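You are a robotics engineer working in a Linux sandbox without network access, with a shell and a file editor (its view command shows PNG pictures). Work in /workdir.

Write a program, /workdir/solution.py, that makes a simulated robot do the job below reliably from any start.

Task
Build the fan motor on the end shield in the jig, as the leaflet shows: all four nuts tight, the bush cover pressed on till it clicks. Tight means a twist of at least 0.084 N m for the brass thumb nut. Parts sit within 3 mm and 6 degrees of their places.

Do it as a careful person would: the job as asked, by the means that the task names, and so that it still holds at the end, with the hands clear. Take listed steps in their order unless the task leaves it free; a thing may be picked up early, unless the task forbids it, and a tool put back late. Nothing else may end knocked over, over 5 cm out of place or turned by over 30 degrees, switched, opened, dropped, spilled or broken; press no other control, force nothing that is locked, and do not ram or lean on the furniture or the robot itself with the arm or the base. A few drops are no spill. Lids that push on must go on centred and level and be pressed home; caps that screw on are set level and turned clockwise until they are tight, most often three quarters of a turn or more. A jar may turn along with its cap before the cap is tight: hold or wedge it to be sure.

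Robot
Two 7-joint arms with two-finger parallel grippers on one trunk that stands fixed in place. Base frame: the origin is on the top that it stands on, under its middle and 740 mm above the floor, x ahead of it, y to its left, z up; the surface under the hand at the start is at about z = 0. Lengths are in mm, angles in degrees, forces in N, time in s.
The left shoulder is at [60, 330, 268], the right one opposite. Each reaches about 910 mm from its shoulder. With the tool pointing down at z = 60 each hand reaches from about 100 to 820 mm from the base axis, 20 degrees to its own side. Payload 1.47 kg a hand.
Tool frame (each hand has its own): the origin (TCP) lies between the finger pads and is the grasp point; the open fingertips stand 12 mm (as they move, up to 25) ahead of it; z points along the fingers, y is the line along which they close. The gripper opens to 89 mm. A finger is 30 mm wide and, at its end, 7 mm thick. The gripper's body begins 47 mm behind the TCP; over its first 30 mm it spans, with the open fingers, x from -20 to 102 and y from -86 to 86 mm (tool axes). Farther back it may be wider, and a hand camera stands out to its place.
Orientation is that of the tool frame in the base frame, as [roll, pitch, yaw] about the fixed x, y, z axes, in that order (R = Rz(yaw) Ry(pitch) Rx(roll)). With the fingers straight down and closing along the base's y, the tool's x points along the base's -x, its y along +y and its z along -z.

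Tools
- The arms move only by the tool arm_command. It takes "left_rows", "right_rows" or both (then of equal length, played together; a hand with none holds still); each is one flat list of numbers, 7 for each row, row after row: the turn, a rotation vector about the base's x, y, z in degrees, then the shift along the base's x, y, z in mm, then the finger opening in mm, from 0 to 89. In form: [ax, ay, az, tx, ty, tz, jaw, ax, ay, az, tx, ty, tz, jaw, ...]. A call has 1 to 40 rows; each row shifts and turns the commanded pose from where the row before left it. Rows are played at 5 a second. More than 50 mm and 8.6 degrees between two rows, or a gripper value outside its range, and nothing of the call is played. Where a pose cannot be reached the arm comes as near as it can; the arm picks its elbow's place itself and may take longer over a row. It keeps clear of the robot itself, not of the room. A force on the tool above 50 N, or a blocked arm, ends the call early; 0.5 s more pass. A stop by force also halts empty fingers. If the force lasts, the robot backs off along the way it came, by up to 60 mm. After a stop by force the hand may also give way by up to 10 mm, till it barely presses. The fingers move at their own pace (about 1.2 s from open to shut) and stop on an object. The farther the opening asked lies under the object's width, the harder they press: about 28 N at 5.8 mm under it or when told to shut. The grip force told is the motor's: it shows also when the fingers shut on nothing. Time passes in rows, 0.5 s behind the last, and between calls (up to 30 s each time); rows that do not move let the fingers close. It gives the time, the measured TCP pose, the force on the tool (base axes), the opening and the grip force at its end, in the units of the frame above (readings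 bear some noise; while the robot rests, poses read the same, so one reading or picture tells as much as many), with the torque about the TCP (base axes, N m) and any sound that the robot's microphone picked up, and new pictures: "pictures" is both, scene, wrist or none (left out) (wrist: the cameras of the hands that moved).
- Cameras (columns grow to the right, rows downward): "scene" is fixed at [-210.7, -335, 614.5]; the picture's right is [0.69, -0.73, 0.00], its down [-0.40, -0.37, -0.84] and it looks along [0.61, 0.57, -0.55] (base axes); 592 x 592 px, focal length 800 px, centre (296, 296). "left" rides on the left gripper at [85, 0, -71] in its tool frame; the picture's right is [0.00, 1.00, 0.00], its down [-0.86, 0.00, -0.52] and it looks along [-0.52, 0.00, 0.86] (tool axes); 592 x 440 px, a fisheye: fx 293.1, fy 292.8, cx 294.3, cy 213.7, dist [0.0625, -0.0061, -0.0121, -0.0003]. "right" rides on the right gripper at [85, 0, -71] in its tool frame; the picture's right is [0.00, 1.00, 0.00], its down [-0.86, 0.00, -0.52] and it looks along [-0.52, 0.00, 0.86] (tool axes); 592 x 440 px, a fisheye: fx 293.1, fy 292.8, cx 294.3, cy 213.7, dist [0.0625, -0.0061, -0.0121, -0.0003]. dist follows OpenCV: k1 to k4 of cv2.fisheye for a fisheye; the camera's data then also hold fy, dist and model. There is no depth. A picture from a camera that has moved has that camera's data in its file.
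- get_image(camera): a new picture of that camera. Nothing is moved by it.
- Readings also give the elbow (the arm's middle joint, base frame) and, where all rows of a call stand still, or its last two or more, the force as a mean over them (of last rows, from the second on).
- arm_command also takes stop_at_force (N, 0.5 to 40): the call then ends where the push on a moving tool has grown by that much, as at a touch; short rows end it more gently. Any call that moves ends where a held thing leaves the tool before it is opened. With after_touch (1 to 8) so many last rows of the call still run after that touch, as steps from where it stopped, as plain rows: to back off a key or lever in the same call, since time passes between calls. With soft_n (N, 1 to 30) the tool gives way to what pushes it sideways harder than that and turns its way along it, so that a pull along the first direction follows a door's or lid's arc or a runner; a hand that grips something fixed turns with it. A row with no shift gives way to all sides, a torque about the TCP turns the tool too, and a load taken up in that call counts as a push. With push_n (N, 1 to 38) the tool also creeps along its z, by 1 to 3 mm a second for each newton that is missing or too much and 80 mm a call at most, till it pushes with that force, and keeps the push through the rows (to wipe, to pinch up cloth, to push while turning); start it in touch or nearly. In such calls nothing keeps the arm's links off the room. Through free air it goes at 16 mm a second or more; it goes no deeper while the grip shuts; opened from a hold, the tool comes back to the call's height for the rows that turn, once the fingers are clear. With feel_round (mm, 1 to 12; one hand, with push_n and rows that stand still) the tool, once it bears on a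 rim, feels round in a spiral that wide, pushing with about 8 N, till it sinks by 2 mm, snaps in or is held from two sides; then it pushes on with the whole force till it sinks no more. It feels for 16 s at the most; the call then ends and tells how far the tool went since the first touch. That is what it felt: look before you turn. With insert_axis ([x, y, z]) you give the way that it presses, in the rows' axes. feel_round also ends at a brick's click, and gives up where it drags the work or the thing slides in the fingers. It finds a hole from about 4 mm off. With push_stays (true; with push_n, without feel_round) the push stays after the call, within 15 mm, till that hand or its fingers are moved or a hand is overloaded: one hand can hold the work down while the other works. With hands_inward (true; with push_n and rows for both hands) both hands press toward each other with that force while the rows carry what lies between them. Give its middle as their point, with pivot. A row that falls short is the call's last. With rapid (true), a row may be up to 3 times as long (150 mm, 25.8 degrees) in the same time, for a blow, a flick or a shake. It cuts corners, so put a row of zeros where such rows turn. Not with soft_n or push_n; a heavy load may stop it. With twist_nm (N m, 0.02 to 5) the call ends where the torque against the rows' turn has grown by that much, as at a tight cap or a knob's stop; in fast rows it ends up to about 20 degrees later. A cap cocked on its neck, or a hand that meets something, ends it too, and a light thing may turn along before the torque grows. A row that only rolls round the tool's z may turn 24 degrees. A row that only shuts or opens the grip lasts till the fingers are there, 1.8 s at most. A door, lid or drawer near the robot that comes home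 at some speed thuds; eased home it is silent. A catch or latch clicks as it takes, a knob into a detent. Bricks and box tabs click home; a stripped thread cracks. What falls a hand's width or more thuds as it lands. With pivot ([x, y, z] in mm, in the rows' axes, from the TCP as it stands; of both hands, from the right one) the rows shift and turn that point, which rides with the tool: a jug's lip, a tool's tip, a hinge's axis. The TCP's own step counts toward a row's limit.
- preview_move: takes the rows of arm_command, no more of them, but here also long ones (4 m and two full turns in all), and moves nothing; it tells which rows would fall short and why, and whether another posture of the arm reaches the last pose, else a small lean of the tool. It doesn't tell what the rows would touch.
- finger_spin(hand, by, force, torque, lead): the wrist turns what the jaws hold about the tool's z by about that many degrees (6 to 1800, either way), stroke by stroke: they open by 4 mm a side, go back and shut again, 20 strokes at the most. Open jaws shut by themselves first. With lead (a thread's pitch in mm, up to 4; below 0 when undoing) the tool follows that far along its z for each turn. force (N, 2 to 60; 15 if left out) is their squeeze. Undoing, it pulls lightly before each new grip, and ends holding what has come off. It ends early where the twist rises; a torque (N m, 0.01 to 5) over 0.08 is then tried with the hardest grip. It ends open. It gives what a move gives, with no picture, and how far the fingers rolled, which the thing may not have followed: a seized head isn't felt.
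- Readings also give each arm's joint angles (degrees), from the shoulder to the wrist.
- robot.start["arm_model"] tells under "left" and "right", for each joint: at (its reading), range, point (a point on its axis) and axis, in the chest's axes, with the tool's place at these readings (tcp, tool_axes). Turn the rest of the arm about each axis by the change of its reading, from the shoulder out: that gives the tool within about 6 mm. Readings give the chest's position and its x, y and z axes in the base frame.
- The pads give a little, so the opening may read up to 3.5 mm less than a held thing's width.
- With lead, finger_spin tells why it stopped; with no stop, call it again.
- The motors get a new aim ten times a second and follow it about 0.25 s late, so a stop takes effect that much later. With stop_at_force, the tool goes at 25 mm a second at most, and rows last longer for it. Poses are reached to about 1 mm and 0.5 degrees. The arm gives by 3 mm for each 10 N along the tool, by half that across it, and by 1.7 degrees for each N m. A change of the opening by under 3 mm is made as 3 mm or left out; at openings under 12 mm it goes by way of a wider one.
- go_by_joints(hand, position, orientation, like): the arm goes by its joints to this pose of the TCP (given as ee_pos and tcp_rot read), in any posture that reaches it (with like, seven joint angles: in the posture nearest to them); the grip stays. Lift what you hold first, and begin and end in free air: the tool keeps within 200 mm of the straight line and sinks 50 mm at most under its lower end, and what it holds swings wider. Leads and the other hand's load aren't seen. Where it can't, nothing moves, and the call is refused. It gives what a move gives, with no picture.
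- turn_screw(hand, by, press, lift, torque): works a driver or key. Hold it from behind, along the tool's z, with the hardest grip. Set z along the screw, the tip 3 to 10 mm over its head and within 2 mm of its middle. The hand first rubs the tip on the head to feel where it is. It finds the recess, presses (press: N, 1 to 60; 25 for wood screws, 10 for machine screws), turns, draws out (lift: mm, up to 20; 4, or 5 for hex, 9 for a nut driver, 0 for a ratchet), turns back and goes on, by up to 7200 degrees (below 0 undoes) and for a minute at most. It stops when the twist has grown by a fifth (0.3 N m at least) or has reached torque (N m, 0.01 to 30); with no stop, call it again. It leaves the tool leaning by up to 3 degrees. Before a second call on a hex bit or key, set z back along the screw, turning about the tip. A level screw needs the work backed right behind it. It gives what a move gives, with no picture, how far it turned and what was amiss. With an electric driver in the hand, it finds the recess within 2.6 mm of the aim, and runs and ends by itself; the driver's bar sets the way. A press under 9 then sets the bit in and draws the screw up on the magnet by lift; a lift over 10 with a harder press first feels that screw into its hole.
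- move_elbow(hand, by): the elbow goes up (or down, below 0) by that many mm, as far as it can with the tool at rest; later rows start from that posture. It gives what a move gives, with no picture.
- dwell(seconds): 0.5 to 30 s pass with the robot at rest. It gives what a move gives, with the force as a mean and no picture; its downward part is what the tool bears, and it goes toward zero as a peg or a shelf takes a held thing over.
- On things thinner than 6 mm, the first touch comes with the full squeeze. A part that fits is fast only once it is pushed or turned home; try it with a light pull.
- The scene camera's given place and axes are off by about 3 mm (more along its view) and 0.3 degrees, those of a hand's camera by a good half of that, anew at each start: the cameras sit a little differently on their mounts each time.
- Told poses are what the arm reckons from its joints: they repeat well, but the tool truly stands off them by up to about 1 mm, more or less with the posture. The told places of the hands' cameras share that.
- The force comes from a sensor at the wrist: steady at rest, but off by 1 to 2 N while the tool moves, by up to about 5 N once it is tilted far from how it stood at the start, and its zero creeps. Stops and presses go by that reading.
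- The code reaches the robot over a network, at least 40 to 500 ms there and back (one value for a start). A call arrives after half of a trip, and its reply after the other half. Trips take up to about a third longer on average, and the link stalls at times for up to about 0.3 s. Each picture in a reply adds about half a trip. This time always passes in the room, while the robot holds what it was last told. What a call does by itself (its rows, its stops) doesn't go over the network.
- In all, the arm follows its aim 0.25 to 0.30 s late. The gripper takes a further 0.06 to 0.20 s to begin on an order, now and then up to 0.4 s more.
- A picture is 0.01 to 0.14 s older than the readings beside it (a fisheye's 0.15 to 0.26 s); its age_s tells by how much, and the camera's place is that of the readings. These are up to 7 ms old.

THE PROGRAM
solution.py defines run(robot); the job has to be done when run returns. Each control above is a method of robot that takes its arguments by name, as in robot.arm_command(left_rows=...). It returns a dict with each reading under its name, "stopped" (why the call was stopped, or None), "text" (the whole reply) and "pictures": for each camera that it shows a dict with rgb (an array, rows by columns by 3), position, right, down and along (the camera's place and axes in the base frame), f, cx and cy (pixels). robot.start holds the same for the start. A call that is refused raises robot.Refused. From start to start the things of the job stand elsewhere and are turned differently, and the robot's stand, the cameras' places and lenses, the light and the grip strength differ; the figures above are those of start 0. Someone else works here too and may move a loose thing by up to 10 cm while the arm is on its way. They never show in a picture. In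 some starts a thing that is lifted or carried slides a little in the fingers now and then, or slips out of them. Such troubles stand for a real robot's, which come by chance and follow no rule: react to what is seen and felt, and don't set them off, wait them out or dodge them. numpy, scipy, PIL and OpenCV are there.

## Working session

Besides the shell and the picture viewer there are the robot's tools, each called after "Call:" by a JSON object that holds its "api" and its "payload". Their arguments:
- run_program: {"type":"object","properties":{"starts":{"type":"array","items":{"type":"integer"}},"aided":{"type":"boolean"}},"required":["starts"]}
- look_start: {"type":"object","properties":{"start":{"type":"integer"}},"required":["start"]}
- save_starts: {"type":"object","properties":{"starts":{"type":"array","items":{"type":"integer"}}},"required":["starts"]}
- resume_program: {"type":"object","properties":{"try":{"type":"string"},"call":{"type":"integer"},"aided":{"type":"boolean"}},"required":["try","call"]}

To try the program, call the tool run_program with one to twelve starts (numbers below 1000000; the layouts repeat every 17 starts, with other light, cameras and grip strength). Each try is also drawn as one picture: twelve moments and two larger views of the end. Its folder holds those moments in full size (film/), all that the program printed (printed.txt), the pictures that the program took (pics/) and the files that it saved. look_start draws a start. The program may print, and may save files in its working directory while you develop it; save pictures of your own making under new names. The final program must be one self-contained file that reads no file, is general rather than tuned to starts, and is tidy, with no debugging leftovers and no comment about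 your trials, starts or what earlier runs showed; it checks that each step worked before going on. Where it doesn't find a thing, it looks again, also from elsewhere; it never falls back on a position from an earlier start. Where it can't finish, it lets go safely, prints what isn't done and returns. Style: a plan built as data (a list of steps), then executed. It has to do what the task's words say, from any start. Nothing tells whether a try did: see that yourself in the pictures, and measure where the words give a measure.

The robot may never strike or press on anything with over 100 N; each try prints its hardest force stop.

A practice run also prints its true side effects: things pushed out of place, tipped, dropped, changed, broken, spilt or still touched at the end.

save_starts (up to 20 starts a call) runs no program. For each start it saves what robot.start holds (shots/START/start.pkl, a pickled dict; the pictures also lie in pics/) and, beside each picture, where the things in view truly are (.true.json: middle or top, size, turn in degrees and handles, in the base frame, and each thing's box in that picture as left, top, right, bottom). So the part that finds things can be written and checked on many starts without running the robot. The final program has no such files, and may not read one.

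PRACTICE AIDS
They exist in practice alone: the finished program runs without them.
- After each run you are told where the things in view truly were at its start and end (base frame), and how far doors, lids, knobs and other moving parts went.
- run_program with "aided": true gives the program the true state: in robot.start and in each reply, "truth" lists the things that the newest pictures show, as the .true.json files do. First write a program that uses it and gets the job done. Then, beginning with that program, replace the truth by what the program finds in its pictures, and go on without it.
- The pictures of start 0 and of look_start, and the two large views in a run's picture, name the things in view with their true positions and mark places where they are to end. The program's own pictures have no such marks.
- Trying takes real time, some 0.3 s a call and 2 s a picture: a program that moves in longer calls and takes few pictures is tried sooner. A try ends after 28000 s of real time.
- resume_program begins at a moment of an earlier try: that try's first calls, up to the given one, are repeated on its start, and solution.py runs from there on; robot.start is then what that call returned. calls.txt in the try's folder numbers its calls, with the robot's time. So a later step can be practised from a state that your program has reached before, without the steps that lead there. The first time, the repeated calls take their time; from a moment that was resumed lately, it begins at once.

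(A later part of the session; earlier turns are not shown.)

Call:
{"api": "run_program", "payload": {"starts": [692,693,694,695,696,697,698,699,700,701,702,703]}}

```text
start 692: the program ran to its end; ended at 1600 s after 655 calls; force stops 0; side effects: none; picture: runs/034_start692/film.png
truly, at the start (base frame, mm): bronze bush middle [190.0, 250.0, 7.0], turned 83.0 degrees; felt oil ring middle [420.0, 339.0, 23.0], turned -90.0 degrees; bronze bush middle [369.0, 177.0, 7.0], turned 144.0 degrees; felt oil ring middle [420.0, 284.0, 23.0], turned -90.0 degrees; wound stator middle [194.0, 388.0, 21.0], turned 149.0 degrees; cage rotor middle [436.0, 63.0, 50.0], turned -82.0 degrees; blue spacer middle [310.0, 409.0, 6.0], turned -161.0 degrees; red fibre washer middle [420.0, 229.0, 22.0], turned -90.0 degrees; front end shield middle [185.0, 79.0, 13.0], turned -63.0 degrees; white shaft collar middle [458.0, -114.0, 8.0], turned 62.0 degrees; box capacitor middle [266.0, 234.0, 16.0], turned 142.0 degrees; brass thumb nut middle [293.0, -55.0, 7.0], turned 27.0 degrees; brass thumb nut middle [416.0, 129.0, 7.0], turned -5.0 degrees; brass thumb nut middle [485.0, -45.0, 7.0], turned -40.0 degrees; brass thumb nut middle [387.0, -201.0, 7.0], turned -165.0 degrees; black bush cover middle [251.0, -114.0, 8.0], turned 92.0 degrees
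truly, at the end (base frame, mm): bronze bush middle [300.0, 64.0, 91.0], turned 165.0 degrees; felt oil ring middle [300.0, 64.0, 92.0], turned 180.0 degrees; wound stator middle [300.0, 64.0, 52.0], turned 90.0 degrees; cage rotor middle [300.0, 64.0, 76.0], turned -138.0 degrees; front end shield middle [300.0, 64.0, 76.0], turned 0.0 degrees; white shaft collar middle [300.0, 63.0, 109.0], turned 122.0 degrees; box capacitor middle [346.0, 65.0, 40.0], turned 90.0 degrees; brass thumb nut middle [277.0, 41.0, 92.0], turned 28.0 degrees; brass thumb nut middle [323.0, 87.0, 92.0], turned -30.0 degrees; brass thumb nut middle [277.0, 87.0, 92.0], turned -34.0 degrees; brass thumb nut middle [323.0, 41.0, 92.0], turned -32.0 degrees; black bush cover middle [300.0, 64.0, 92.0], turned 62.0 degrees

start 693: the program ran to its end; ended at 1758 s after 749 calls; force stops 0; side effects: none; picture: runs/034_start693/film.png
truly, at the start (base frame, mm): bronze bush middle [266.0, -133.0, 7.0], turned -35.0 degrees; felt oil ring middle [369.0, 289.0, 23.0], turned -97.0 degrees; bronze bush middle [100.0, 256.0, 7.0], turned 40.0 degrees; felt oil ring middle [370.0, 234.0, 23.0], turned -90.0 degrees; wound stator middle [503.0, 302.0, 21.0], turned -174.0 degrees; cage rotor middle [217.0, 346.0, 50.0], turned -96.0 degrees; blue spacer middle [309.0, 180.0, 6.0], turned 159.0 degrees; red fibre washer middle [370.0, 179.0, 22.0], turned -90.0 degrees; front end shield middle [228.0, 181.0, 13.0], turned -114.0 degrees; white shaft collar middle [358.0, 4.0, 8.0], turned -91.0 degrees; box capacitor middle [212.0, -164.0, 16.0], turned -52.0 degrees; brass thumb nut middle [83.0, 177.0, 7.0], turned -58.0 degrees; brass thumb nut middle [281.0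, -278.0, 7.0], turned -30.0 degrees; brass thumb nut middle [306.0, -203.0, 7.0], turned 135.0 degrees; brass thumb nut middle [220.0, 115.0, 7.0], turned 70.0 degrees; black bush cover middle [379.0, -361.0, 8.0], turned 72.0 degrees
truly, at the end (base frame, mm): felt oil ring middle [250.0, 15.0, 92.0], turned -165.0 degrees; bronze bush middle [250.0, 15.0, 90.0], turned 173.0 degrees; wound stator middle [250.0, 14.0, 52.0], turned -180.0 degrees; cage rotor middle [250.0, 14.0, 76.0], turned 173.0 degrees; front end shield middle [250.0, 15.0, 76.0], turned -90.0 degrees; white shaft collar middle [250.0, 15.0, 109.0], turned -16.0 degrees; box capacitor middle [296.0, 14.0, 40.0], turned -90.0 degrees; brass thumb nut middle [273.0, 37.0, 92.0], turned 45.0 degrees; brass thumb nut middle [273.0, -9.0, 92.0], turned -42.0 degrees; brass thumb nut middle [227.0, 37.0, 92.0], turned -38.0 degrees; brass thumb nut middle [227.0, -9.0, 92.0], turned -50.0 degrees; black bush cover middle [250.0, 15.0, 92.0], turned 162.0 degrees

start 694: the program ran to its end; ended at 4166 s after 2659 calls; force stops 0; side effects: none; picture: runs/034_start694/film.png
truly, at the start (base frame, mm): bronze bush middle [364.0, 326.0, 7.0], turned -151.0 degrees; felt oil ring middle [607.0, 296.0, 23.0], turned -135.0 degrees; bronze bush middle [419.0, 99.0, 7.0], turned 74.0 degrees; felt oil ring middle [569.0, 257.0, 23.0], turned -135.0 degrees; wound stator middle [211.0, 104.0, 21.0], turned -100.0 degrees; cage rotor middle [471.0, 419.0, 50.0], turned 71.0 degrees; blue spacer middle [419.0, 287.0, 6.0], turned 16.0 degrees; red fibre washer middle [530.0, 218.0, 22.0], turned -135.0 degrees; front end shield middle [164.0, -39.0, 13.0], turned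 64.0 degrees; white shaft collar middle [311.0, 67.0, 8.0], turned 118.0 degrees; box capacitor middle [224.0, -138.0, 16.0], turned -79.0 degrees; brass thumb nut middle [206.0, 197.0, 7.0], turned 99.0 degrees; brass thumb nut middle [266.0, 355.0, 7.0], turned 101.0 degrees; brass thumb nut middle [304.0, -53.0, 7.0], turned -43.0 degrees; brass thumb nut middle [75.0, -26.0, 7.0], turned 88.0 degrees; black bush cover middle [131.0, 64.0, 8.0], turned 107.0 degrees
truly, at the end (base frame, mm): bronze bush middle [364.0, 326.0, 7.0], turned -151.0 degrees; felt oil ring middle [607.0, 296.0, 23.0], turned -135.0 degrees; wound stator middle [329.0, 187.0, 52.0], turned -45.0 degrees; cage rotor middle [329.0, 187.0, 76.0], turned 11.0 degrees; blue spacer middle [329.0, 187.0, 70.0], turned -32.0 degrees; red fibre washer middle [502.0, 95.0, 11.0], turned -53.0 degrees; front end shield middle [164.0, -39.0, 13.0], turned 64.0 degrees; white shaft collar middle [311.0, 67.0, 8.0], turned 118.0 degrees; box capacitor middle [361.0, 154.0, 40.0], turned -135.0 degrees; brass thumb nut middle [206.0, 197.0, 7.0], turned 99.0 degrees; brass thumb nut middle [266.0, 355.0, 7.0], turned 101.0 degrees; brass thumb nut middle [304.0, -53.0, 7.0], turned -43.0 degrees; brass thumb nut middle [75.0, -26.0, 7.0], turned 88.0 degrees; black bush cover middle [131.0, 64.0, 8.0], turned 107.0 degrees; fan motor leaflet middle [548.0, -20.0, 133.0], turned -133.0 degrees
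Trying again: the washer has slipped.
Trying again: the washer is not clearly seen.
Trying again: the washer is not clearly seen.
Trying again: the washer is not clearly seen.
Trying again: the washer is not clearly seen.
Trying again: the washer is not clearly seen.
Trying again: the washer is not clearly seen.
Trying again: the washer is not clearly seen.
Stopped: the washer is not clearly seen. Not fitted: washer, front shield, nut, nut, nut, nut, bush, felt ring, cover, collar.

start 695: the program ran to its end; ended at 1666 s after 727 calls; force stops 0; side effects: none; picture: runs/034_start695/film.png
truly, at the start (base frame, mm): bronze bush middle [427.0, 383.0, 7.0], turned 66.0 degrees; felt oil ring middle [370.0, 589.0, 23.0], turned -90.0 degrees; bronze bush middle [157.0, 246.0, 7.0], turned -152.0 degrees; felt oil ring middle [370.0, 534.0, 23.0], turned -90.0 degrees; wound stator middle [28.0, 498.0, 21.0], turned 166.0 degrees; cage rotor middle [106.0, 502.0, 50.0], turned -50.0 degrees; blue spacer middle [403.0, 338.0, 6.0], turned -21.0 degrees; red fibre washer middle [370.0, 479.0, 22.0], turned -90.0 degrees; front end shield middle [181.0, -26.0, 13.0], turned -74.0 degrees; white shaft collar middle [327.0, 135.0, 8.0], turned 162.0 degrees; box capacitor middle [383.0, 77.0, 16.0], turned 141.0 degrees; brass thumb nut middle [162.0, 153.0, 7.0], turned 173.0 degrees; brass thumb nut middle [422.0, 2.0, 7.0], turned -46.0 degrees; brass thumb nut middle [221.0, 440.0, 7.0], turned -19.0 degrees; brass thumb nut middle [288.0, -29.0, 7.0], turned 63.0 degrees; black bush cover middle [270.0, 165.0, 8.0], turned 66.0 degrees
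truly, at the end (base frame, mm): wound stator middle [250.0, 313.0, 52.0], turned 0.0 degrees; cage rotor middle [251.0, 314.0, 76.0], turned -121.0 degrees; front end shield middle [251.0, 314.0, 76.0], turned 0.0 degrees; white shaft collar middle [251.0, 314.0, 109.0], turned -168.0 degrees; box capacitor middle [297.0, 314.0, 40.0], turned 90.0 degrees; brass thumb nut middle [273.0, 337.0, 92.0], turned 27.0 degrees; brass thumb nut middle [273.0, 291.0, 92.0], turned -175.0 degrees; brass thumb nut middle [227.0, 291.0, 92.0], turned 35.0 degrees; brass thumb nut middle [227.0, 337.0, 92.0], turned 111.0 degrees; black bush cover middle [251.0, 314.0, 92.0], turned 111.0 degrees; parts bin middle [530.0, -430.0, 63.0], turned -88.0 degrees; rear end shield middle [264.0, 314.0, 58.0], turned -90.0 degrees

start 696: the program ran to its end; ended at 1924 s after 784 calls; force stops 0; side effects: none; picture: runs/034_start696/film.png
truly, at the start (base frame, mm): bronze bush middle [182.0, 219.0, 7.0], turned 94.0 degrees; felt oil ring middle [420.0, 439.0, 23.0], turned -90.0 degrees; bronze bush middle [466.0, 83.0, 7.0], turned -78.0 degrees; felt oil ring middle [420.0, 384.0, 23.0], turned -90.0 degrees; wound stator middle [458.0, 226.0, 21.0], turned -16.0 degrees; cage rotor middle [232.0, 473.0, 50.0], turned 38.0 degrees; blue spacer middle [104.0, 212.0, 6.0], turned -78.0 degrees; red fibre washer middle [420.0, 329.0, 22.0], turned -90.0 degrees; front end shield middle [233.0, 321.0, 13.0], turned -21.0 degrees; white shaft collar middle [243.0, -6.0, 8.0], turned -98.0 degrees; box capacitor middle [356.0, 17.0, 16.0], turned -70.0 degrees; brass thumb nut middle [397.0, -28.0, 7.0], turned 28.0 degrees; brass thumb nut middle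 [217.0, 59.0, 7.0], turned 28.0 degrees; brass thumb nut middle [282.0, 54.0, 7.0], turned 116.0 degrees; brass thumb nut middle [125.0, 65.0, 7.0], turned -16.0 degrees; black bush cover middle [254.0, -205.0, 8.0], turned 73.0 degrees
truly, at the end (base frame, mm): wound stator middle [301.0, 164.0, 52.0], turned 0.0 degrees; cage rotor middle [301.0, 164.0, 76.0], turned -19.0 degrees; front end shield middle [301.0, 164.0, 76.0], turned 0.0 degrees; white shaft collar middle [301.0, 164.0, 109.0], turned -38.0 degrees; box capacitor middle [347.0, 164.0, 40.0], turned -90.0 degrees; brass thumb nut middle [323.0, 141.0, 92.0], turned -140.0 degrees; brass thumb nut middle [323.0, 187.0, 92.0], turned -90.0 degrees; brass thumb nut middle [277.0, 141.0, 92.0], turned -92.0 degrees; brass thumb nut middle [277.0, 187.0, 92.0], turned -27.0 degrees; black bush cover middle [301.0, 164.0, 92.0], turned 148.0 degrees
Trying again: the stator has slipped.

start 697: the program ran to its end; ended at 1637 s after 725 calls; force stops 0; side effects: none; picture: runs/034_start697/film.png
truly, at the start (base frame, mm): bronze bush middle [481.0, 313.0, 7.0], turned 42.0 degrees; felt oil ring middle [420.0, 539.0, 23.0], turned -90.0 degrees; bronze bush middle [218.0, 439.0, 7.0], turned -13.0 degrees; felt oil ring middle [420.0, 484.0, 23.0], turned -90.0 degrees; wound stator middle [295.0, 611.0, 21.0], turned -144.0 degrees; cage rotor middle [201.0, 354.0, 50.0], turned -20.0 degrees; blue spacer middle [472.0, 206.0, 6.0], turned 69.0 degrees; red fibre washer middle [420.0, 429.0, 22.0], turned -90.0 degrees; front end shield middle [356.0, 47.0, 13.0], turned 53.0 degrees; white shaft collar middle [365.0, 139.0, 8.0], turned 116.0 degrees; box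 capacitor middle [362.0, 429.0, 16.0], turned -116.0 degrees; brass thumb nut middle [435.0, -57.0, 7.0], turned 103.0 degrees; brass thumb nut middle [231.0, -35.0, 7.0], turned 96.0 degrees; brass thumb nut middle [286.0, 140.0, 7.0], turned 2.0 degrees; brass thumb nut middle [83.0, 137.0, 7.0], turned -33.0 degrees; black bush cover middle [174.0, 169.0, 8.0], turned -139.0 degrees
truly, at the end (base frame, mm): wound stator middle [301.0, 264.0, 52.0], turned 180.0 degrees; cage rotor middle [301.0, 264.0, 76.0], turned -35.0 degrees; front end shield middle [301.0, 264.0, 76.0], turned 90.0 degrees; white shaft collar middle [301.0, 264.0, 109.0], turned 145.0 degrees; box capacitor middle [346.0, 265.0, 40.0], turned 90.0 degrees; brass thumb nut middle [323.0, 241.0, 92.0], turned -130.0 degrees; brass thumb nut middle [277.0, 287.0, 92.0], turned 107.0 degrees; brass thumb nut middle [277.0, 241.0, 92.0], turned -13.0 degrees; brass thumb nut middle [323.0, 287.0, 92.0], turned -18.0 degrees; black bush cover middle [301.0, 264.0, 92.0], turned -46.0 degrees; parts bin middle [580.0, -480.0, 63.0], turned -88.0 degrees; rear end shield middle [314.0, 264.0, 58.0], turned -90.0 degrees
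Trying again: the left arm does not get there.

start 698: the program ran to its end; ended at 1683 s after 730 calls; force stops 0; side effects: none; picture: runs/034_start698/film.png
truly, at the start (base frame, mm): bronze bush middle [259.0, -176.0, 7.0], turned 9.0 degrees; felt oil ring middle [370.0, 289.0, 23.0], turned -90.0 degrees; bronze bush middle [225.0, -99.0, 7.0], turned 45.0 degrees; felt oil ring middle [370.0, 234.0, 23.0], turned -90.0 degrees; wound stator middle [278.0, 166.0, 21.0], turned -69.0 degrees; cage rotor middle [109.0, 252.0, 50.0], turned -158.0 degrees; blue spacer middle [431.0, 240.0, 6.0], turned -87.0 degrees; red fibre washer middle [370.0, 179.0, 22.0], turned -90.0 degrees; front end shield middle [131.0, 88.0, 13.0], turned 136.0 degrees; white shaft collar middle [398.0, -253.0, 8.0], turned -118.0 degrees; box capacitor middle [385.0, 29.0, 16.0], turned -172.0 degrees; brass thumb nut middle [233.0, -334.0, 7.0], turned 111.0 degrees; brass thumb nut middle [408.0, 91.0, 7.0], turned -76.0 degrees; brass thumb nut middle [315.0, -213.0, 7.0], turned -156.0 degrees; brass thumb nut middle [355.0, 90.0, 7.0], turned -79.0 degrees; black bush cover middle [191.0, -152.0, 8.0], turned -108.0 degrees
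truly, at the end (base frame, mm): bronze bush middle [250.0, 15.0, 90.0], turned 51.0 degrees; felt oil ring middle [249.0, 15.0, 92.0], turned 148.0 degrees; wound stator middle [250.0, 15.0, 52.0], turned -90.0 degrees; cage rotor middle [250.0, 15.0, 76.0], turned -113.0 degrees; front end shield middle [250.0, 15.0, 76.0], turned -180.0 degrees; white shaft collar middle [250.0, 15.0, 109.0], turned -43.0 degrees; box capacitor middle [301.0, 14.0, 44.0], turned 90.0 degrees; brass thumb nut middle [273.0, -9.0, 92.0], turned -54.0 degrees; brass thumb nut middle [227.0, 37.0, 92.0], turned -53.0 degrees; brass thumb nut middle [273.0, 37.0, 92.0], turned 9.0 degrees; brass thumb nut middle [227.0, -9.0, 92.0], turned -33.0 degrees; black bush cover middle [250.0, 15.0, 92.0], turned -153.0 degrees
Trying again: the nut has slipped.

start 699: the program ran to its end; ended at 1701 s after 688 calls; force stops 0; side effects: none; picture: runs/034_start699/film.png
truly, at the start (base frame, mm): bronze bush middle [322.0, 382.0, 7.0], turned -69.0 degrees; felt oil ring middle [420.0, 339.0, 23.0], turned -90.0 degrees; bronze bush middle [491.0, 391.0, 7.0], turned 141.0 degrees; felt oil ring middle [420.0, 284.0, 23.0], turned -90.0 degrees; wound stator middle [436.0, 69.0, 21.0], turned -165.0 degrees; cage rotor middle [339.0, 226.0, 15.0], turned -179.0 degrees; blue spacer middle [517.0, 350.0, 6.0], turned -153.0 degrees; red fibre washer middle [420.0, 229.0, 22.0], turned -90.0 degrees; front end shield middle [107.0, 8.0, 13.0], turned 52.0 degrees; white shaft collar middle [238.0, -68.0, 8.0], turned 18.0 degrees; box capacitor middle [124.0, -205.0, 16.0], turned 14.0 degrees; brass thumb nut middle [342.0, -97.0, 7.0], turned -132.0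 degrees; brass thumb nut middle [279.0, -152.0, 7.0], turned -180.0 degrees; brass thumb nut middle [474.0, -109.0, 7.0], turned 55.0 degrees; brass thumb nut middle [400.0, -132.0, 7.0], turned 98.0 degrees; black bush cover middle [290.0, -235.0, 8.0], turned 8.0 degrees
truly, at the end (base frame, mm): wound stator middle [300.0, 64.0, 52.0], turned -90.0 degrees; cage rotor middle [300.0, 65.0, 76.0], turned -153.0 degrees; front end shield middle [300.0, 65.0, 76.0], turned 1.0 degrees; white shaft collar middle [300.0, 64.0, 109.0], turned -12.0 degrees; box capacitor middle [347.0, 64.0, 40.0], turned 90.0 degrees; brass thumb nut middle [277.0, 41.0, 92.0], turned -26.0 degrees; brass thumb nut middle [277.0, 87.0, 92.0], turned -37.0 degrees; brass thumb nut middle [323.0, 41.0, 92.0], turned -41.0 degrees; brass thumb nut middle [323.0, 87.0, 92.0], turned -37.0 degrees; black bush cover middle [300.0, 65.0, 92.0], turned 83.0 degrees

start 700: the program ran to its end; ended at 1735 s after 803 calls; force stops 0; side effects: none; picture: runs/034_start700/film.png
truly, at the start (base frame, mm): bronze bush middle [418.0, 159.0, 7.0], turned -42.0 degrees; felt oil ring middle [370.0, 489.0, 23.0], turned -97.0 degrees; bronze bush middle [175.0, 231.0, 7.0], turned -97.0 degrees; felt oil ring middle [370.0, 434.0, 23.0], turned -90.0 degrees; wound stator middle [462.0, 530.0, 21.0], turned 55.0 degrees; cage rotor middle [310.0, 473.0, 50.0], turned 69.0 degrees; blue spacer middle [416.0, 230.0, 6.0], turned -9.0 degrees; red fibre washer middle [370.0, 379.0, 22.0], turned -90.0 degrees; front end shield middle [238.0, 379.0, 13.0], turned -115.0 degrees; white shaft collar middle [259.0, 80.0, 8.0], turned 109.0 degrees; box capacitor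 middle [253.0, 33.0, 16.0], turned 31.0 degrees; brass thumb nut middle [393.0, 318.0, 7.0], turned -94.0 degrees; brass thumb nut middle [303.0, 86.0, 7.0], turned -172.0 degrees; brass thumb nut middle [102.0, 183.0, 7.0], turned -143.0 degrees; brass thumb nut middle [387.0, 67.0, 7.0], turned -97.0 degrees; black bush cover middle [396.0, -84.0, 8.0], turned 48.0 degrees
truly, at the end (base frame, mm): wound stator middle [249.0, 213.0, 52.0], turned 0.0 degrees; cage rotor middle [250.0, 213.0, 76.0], turned 32.0 degrees; front end shield middle [250.0, 213.0, 76.0], turned -90.0 degrees; white shaft collar middle [251.0, 213.0, 109.0], turned 156.0 degrees; box capacitor middle [296.0, 214.0, 40.0], turned 90.0 degrees; brass thumb nut middle [273.0, 237.0, 92.0], turned 100.0 degrees; brass thumb nut middle [227.0, 191.0, 92.0], turned -98.0 degrees; brass thumb nut middle [227.0, 237.0, 92.0], turned 32.0 degrees; brass thumb nut middle [273.0, 191.0, 92.0], turned 99.0 degrees; black bush cover middle [250.0, 213.0, 92.0], turned 94.0 degrees; parts bin middle [530.0, -530.0, 63.0], turned -88.0 degrees
Trying again: the left arm does not get there.

start 701: the program ran to its end; ended at 2051 s after 801 calls; force stops 0; side effects: none; picture: runs/034_start701/film.png
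truly, at the start (base frame, mm): bronze bush middle [273.0, -5.0, 7.0], turned -133.0 degrees; felt oil ring middle [607.0, 297.0, 23.0], turned -135.0 degrees; bronze bush middle [209.0, 166.0, 7.0], turned -156.0 degrees; felt oil ring middle [568.0, 258.0, 23.0], turned -135.0 degrees; wound stator middle [506.0, 472.0, 21.0], turned 52.0 degrees; cage rotor middle [420.0, 327.0, 16.0], turned 135.0 degrees; blue spacer middle [459.0, 154.0, 6.0], turned -65.0 degrees; red fibre washer middle [530.0, 219.0, 22.0], turned -135.0 degrees; front end shield middle [62.0, 179.0, 13.0], turned 89.0 degrees; white shaft collar middle [242.0, -52.0, 8.0], turned -75.0 degrees; box capacitor middle [198.0, 76.0, 16.0], turned -178.0 degrees; brass thumb nut middle [476.0, 252.0, 7.0], turned -118.0 degrees; brass thumb nut middle [234.0, 227.0, 7.0], turned -22.0 degrees; brass thumb nut middle [372.0, 299.0, 7.0], turned -13.0 degrees; brass thumb nut middle [168.0, -112.0, 7.0], turned -21.0 degrees; black bush cover middle [416.0, 116.0, 8.0], turned -31.0 degrees
truly, at the end (base frame, mm): wound stator middle [329.0, 186.0, 52.0], turned -45.0 degrees; cage rotor middle [329.0, 186.0, 76.0], turned 103.0 degrees; front end shield middle [328.0, 186.0, 76.0], turned 44.0 degrees; white shaft collar middle [329.0, 186.0, 109.0], turned -29.0 degrees; box capacitor middle [361.0, 154.0, 40.0], turned -135.0 degrees; brass thumb nut middle [296.0, 187.0, 92.0], turned 69.0 degrees; brass thumb nut middle [361.0, 187.0, 92.0], turned 148.0 degrees; brass thumb nut middle [329.0, 219.0, 92.0], turned 85.0 degrees; brass thumb nut middle [329.0, 154.0, 92.0], turned 63.0 degrees; black bush cover middle [328.0, 186.0, 92.0], turned -45.0 degrees; fan motor leaflet middle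 [487.0, -43.0, 133.0], turned -141.0 degrees
Trying again: the rotor has slipped.
Trying again: the nut has slipped.
Taking it anew: the bush does not go home.

start 702: the program ran to its end; ended at 1621 s after 740 calls; force stops 0; side effects: none; picture: runs/034_start702/film.png
truly, at the start (base frame, mm): bronze bush middle [197.0, 215.0, 7.0], turned 33.0 degrees; felt oil ring middle [607.0, 297.0, 23.0], turned -135.0 degrees; bronze bush middle [627.0, 440.0, 7.0], turned -36.0 degrees; felt oil ring middle [568.0, 258.0, 23.0], turned -135.0 degrees; wound stator middle [255.0, 329.0, 21.0], turned 17.0 degrees; cage rotor middle [480.0, 141.0, 50.0], turned -92.0 degrees; blue spacer middle [552.0, 489.0, 6.0], turned 67.0 degrees; red fibre washer middle [530.0, 219.0, 22.0], turned -135.0 degrees; front end shield middle [172.0, 68.0, 13.0], turned 59.0 degrees; white shaft collar middle [366.0, 79.0, 8.0], turned 50.0 degrees; box capacitor middle [300.0, -7.0, 16.0], turned -82.0 degrees; brass thumb nut middle [386.0, 269.0, 7.0], turned 110.0 degrees; brass thumb nut middle [120.0, 31.0, 7.0], turned -150.0 degrees; brass thumb nut middle [143.0, -90.0, 7.0], turned 62.0 degrees; brass thumb nut middle [271.0, -64.0, 7.0], turned -167.0 degrees; black bush cover middle [379.0, 20.0, 8.0], turned -9.0 degrees
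truly, at the end (base frame, mm): wound stator middle [328.0, 186.0, 52.0], turned -45.0 degrees; cage rotor middle [328.0, 186.0, 76.0], turned -102.0 degrees; front end shield middle [329.0, 186.0, 76.0], turned 45.0 degrees; white shaft collar middle [328.0, 185.0, 109.0], turned 51.0 degrees; box capacitor middle [361.0, 154.0, 40.0], turned 45.0 degrees; brass thumb nut middle [296.0, 186.0, 92.0], turned 88.0 degrees; brass thumb nut middle [361.0, 187.0, 92.0], turned -178.0 degrees; brass thumb nut middle [328.0, 154.0, 92.0], turned 38.0 degrees; brass thumb nut middle [328.0, 219.0, 92.0], turned -119.0 degrees; black bush cover middle [329.0, 186.0, 92.0], turned 21.0 degrees; fan motor leaflet middle [531.0, -51.0, 133.0], turned -131.0 degrees
Trying again: the fingers did not close on the nut.

start 703: the program ran to its end; ended at 1765 s after 741 calls; force stops 0; side effects: none; picture: runs/034_start703/film.png
truly, at the start (base frame, mm): bronze bush middle [246.0, 181.0, 7.0], turned 135.0 degrees; felt oil ring middle [320.0, 339.0, 23.0], turned -90.0 degrees; bronze bush middle [-37.0, 288.0, 7.0], turned -179.0 degrees; felt oil ring middle [320.0, 284.0, 23.0], turned -90.0 degrees; wound stator middle [287.0, 442.0, 21.0], turned -37.0 degrees; cage rotor middle [-4.0, 102.0, 50.0], turned 7.0 degrees; blue spacer middle [203.0, 186.0, 6.0], turned -71.0 degrees; red fibre washer middle [320.0, 229.0, 22.0], turned -90.0 degrees; front end shield middle [129.0, -58.0, 13.0], turned -83.0 degrees; white shaft collar middle [333.0, -43.0, 8.0], turned 19.0 degrees; box capacitor middle [58.0, 89.0, 16.0], turned 138.0 degrees; brass thumb nut middle [165.0, -322.0, 7.0], turned 144.0 degrees; brass thumb nut middle [287.0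, -161.0, 7.0], turned 94.0 degrees; brass thumb nut middle [150.0, 189.0, 7.0], turned 145.0 degrees; brass thumb nut middle [245.0, -139.0, 7.0], turned -129.0 degrees; black bush cover middle [398.0, -236.0, 8.0], turned -165.0 degrees
truly, at the end (base frame, mm): felt oil ring middle [201.0, 64.0, 92.0], turned -115.0 degrees; bronze bush middle [200.0, 64.0, 90.0], turned -164.0 degrees; wound stator middle [201.0, 64.0, 52.0], turned -90.0 degrees; cage rotor middle [200.0, 64.0, 76.0], turned -24.0 degrees; front end shield middle [201.0, 64.0, 76.0], turned -180.0 degrees; white shaft collar middle [200.0, 64.0, 109.0], turned 64.0 degrees; box capacitor middle [246.0, 65.0, 40.0], turned 90.0 degrees; brass thumb nut middle [223.0, 41.0, 92.0], turned -53.0 degrees; brass thumb nut middle [177.0, 87.0, 92.0], turned -102.0 degrees; brass thumb nut middle [177.0, 41.0, 92.0], turned -108.0 degrees; brass thumb nut middle [223.0, 87.0, 92.0], turned 5.0 degrees; black bush cover middle [201.0, 64.0, 92.0], turned -92.0 degrees; parts bin middle [480.0, -680.0, 63.0], turned -88.0 degrees
```

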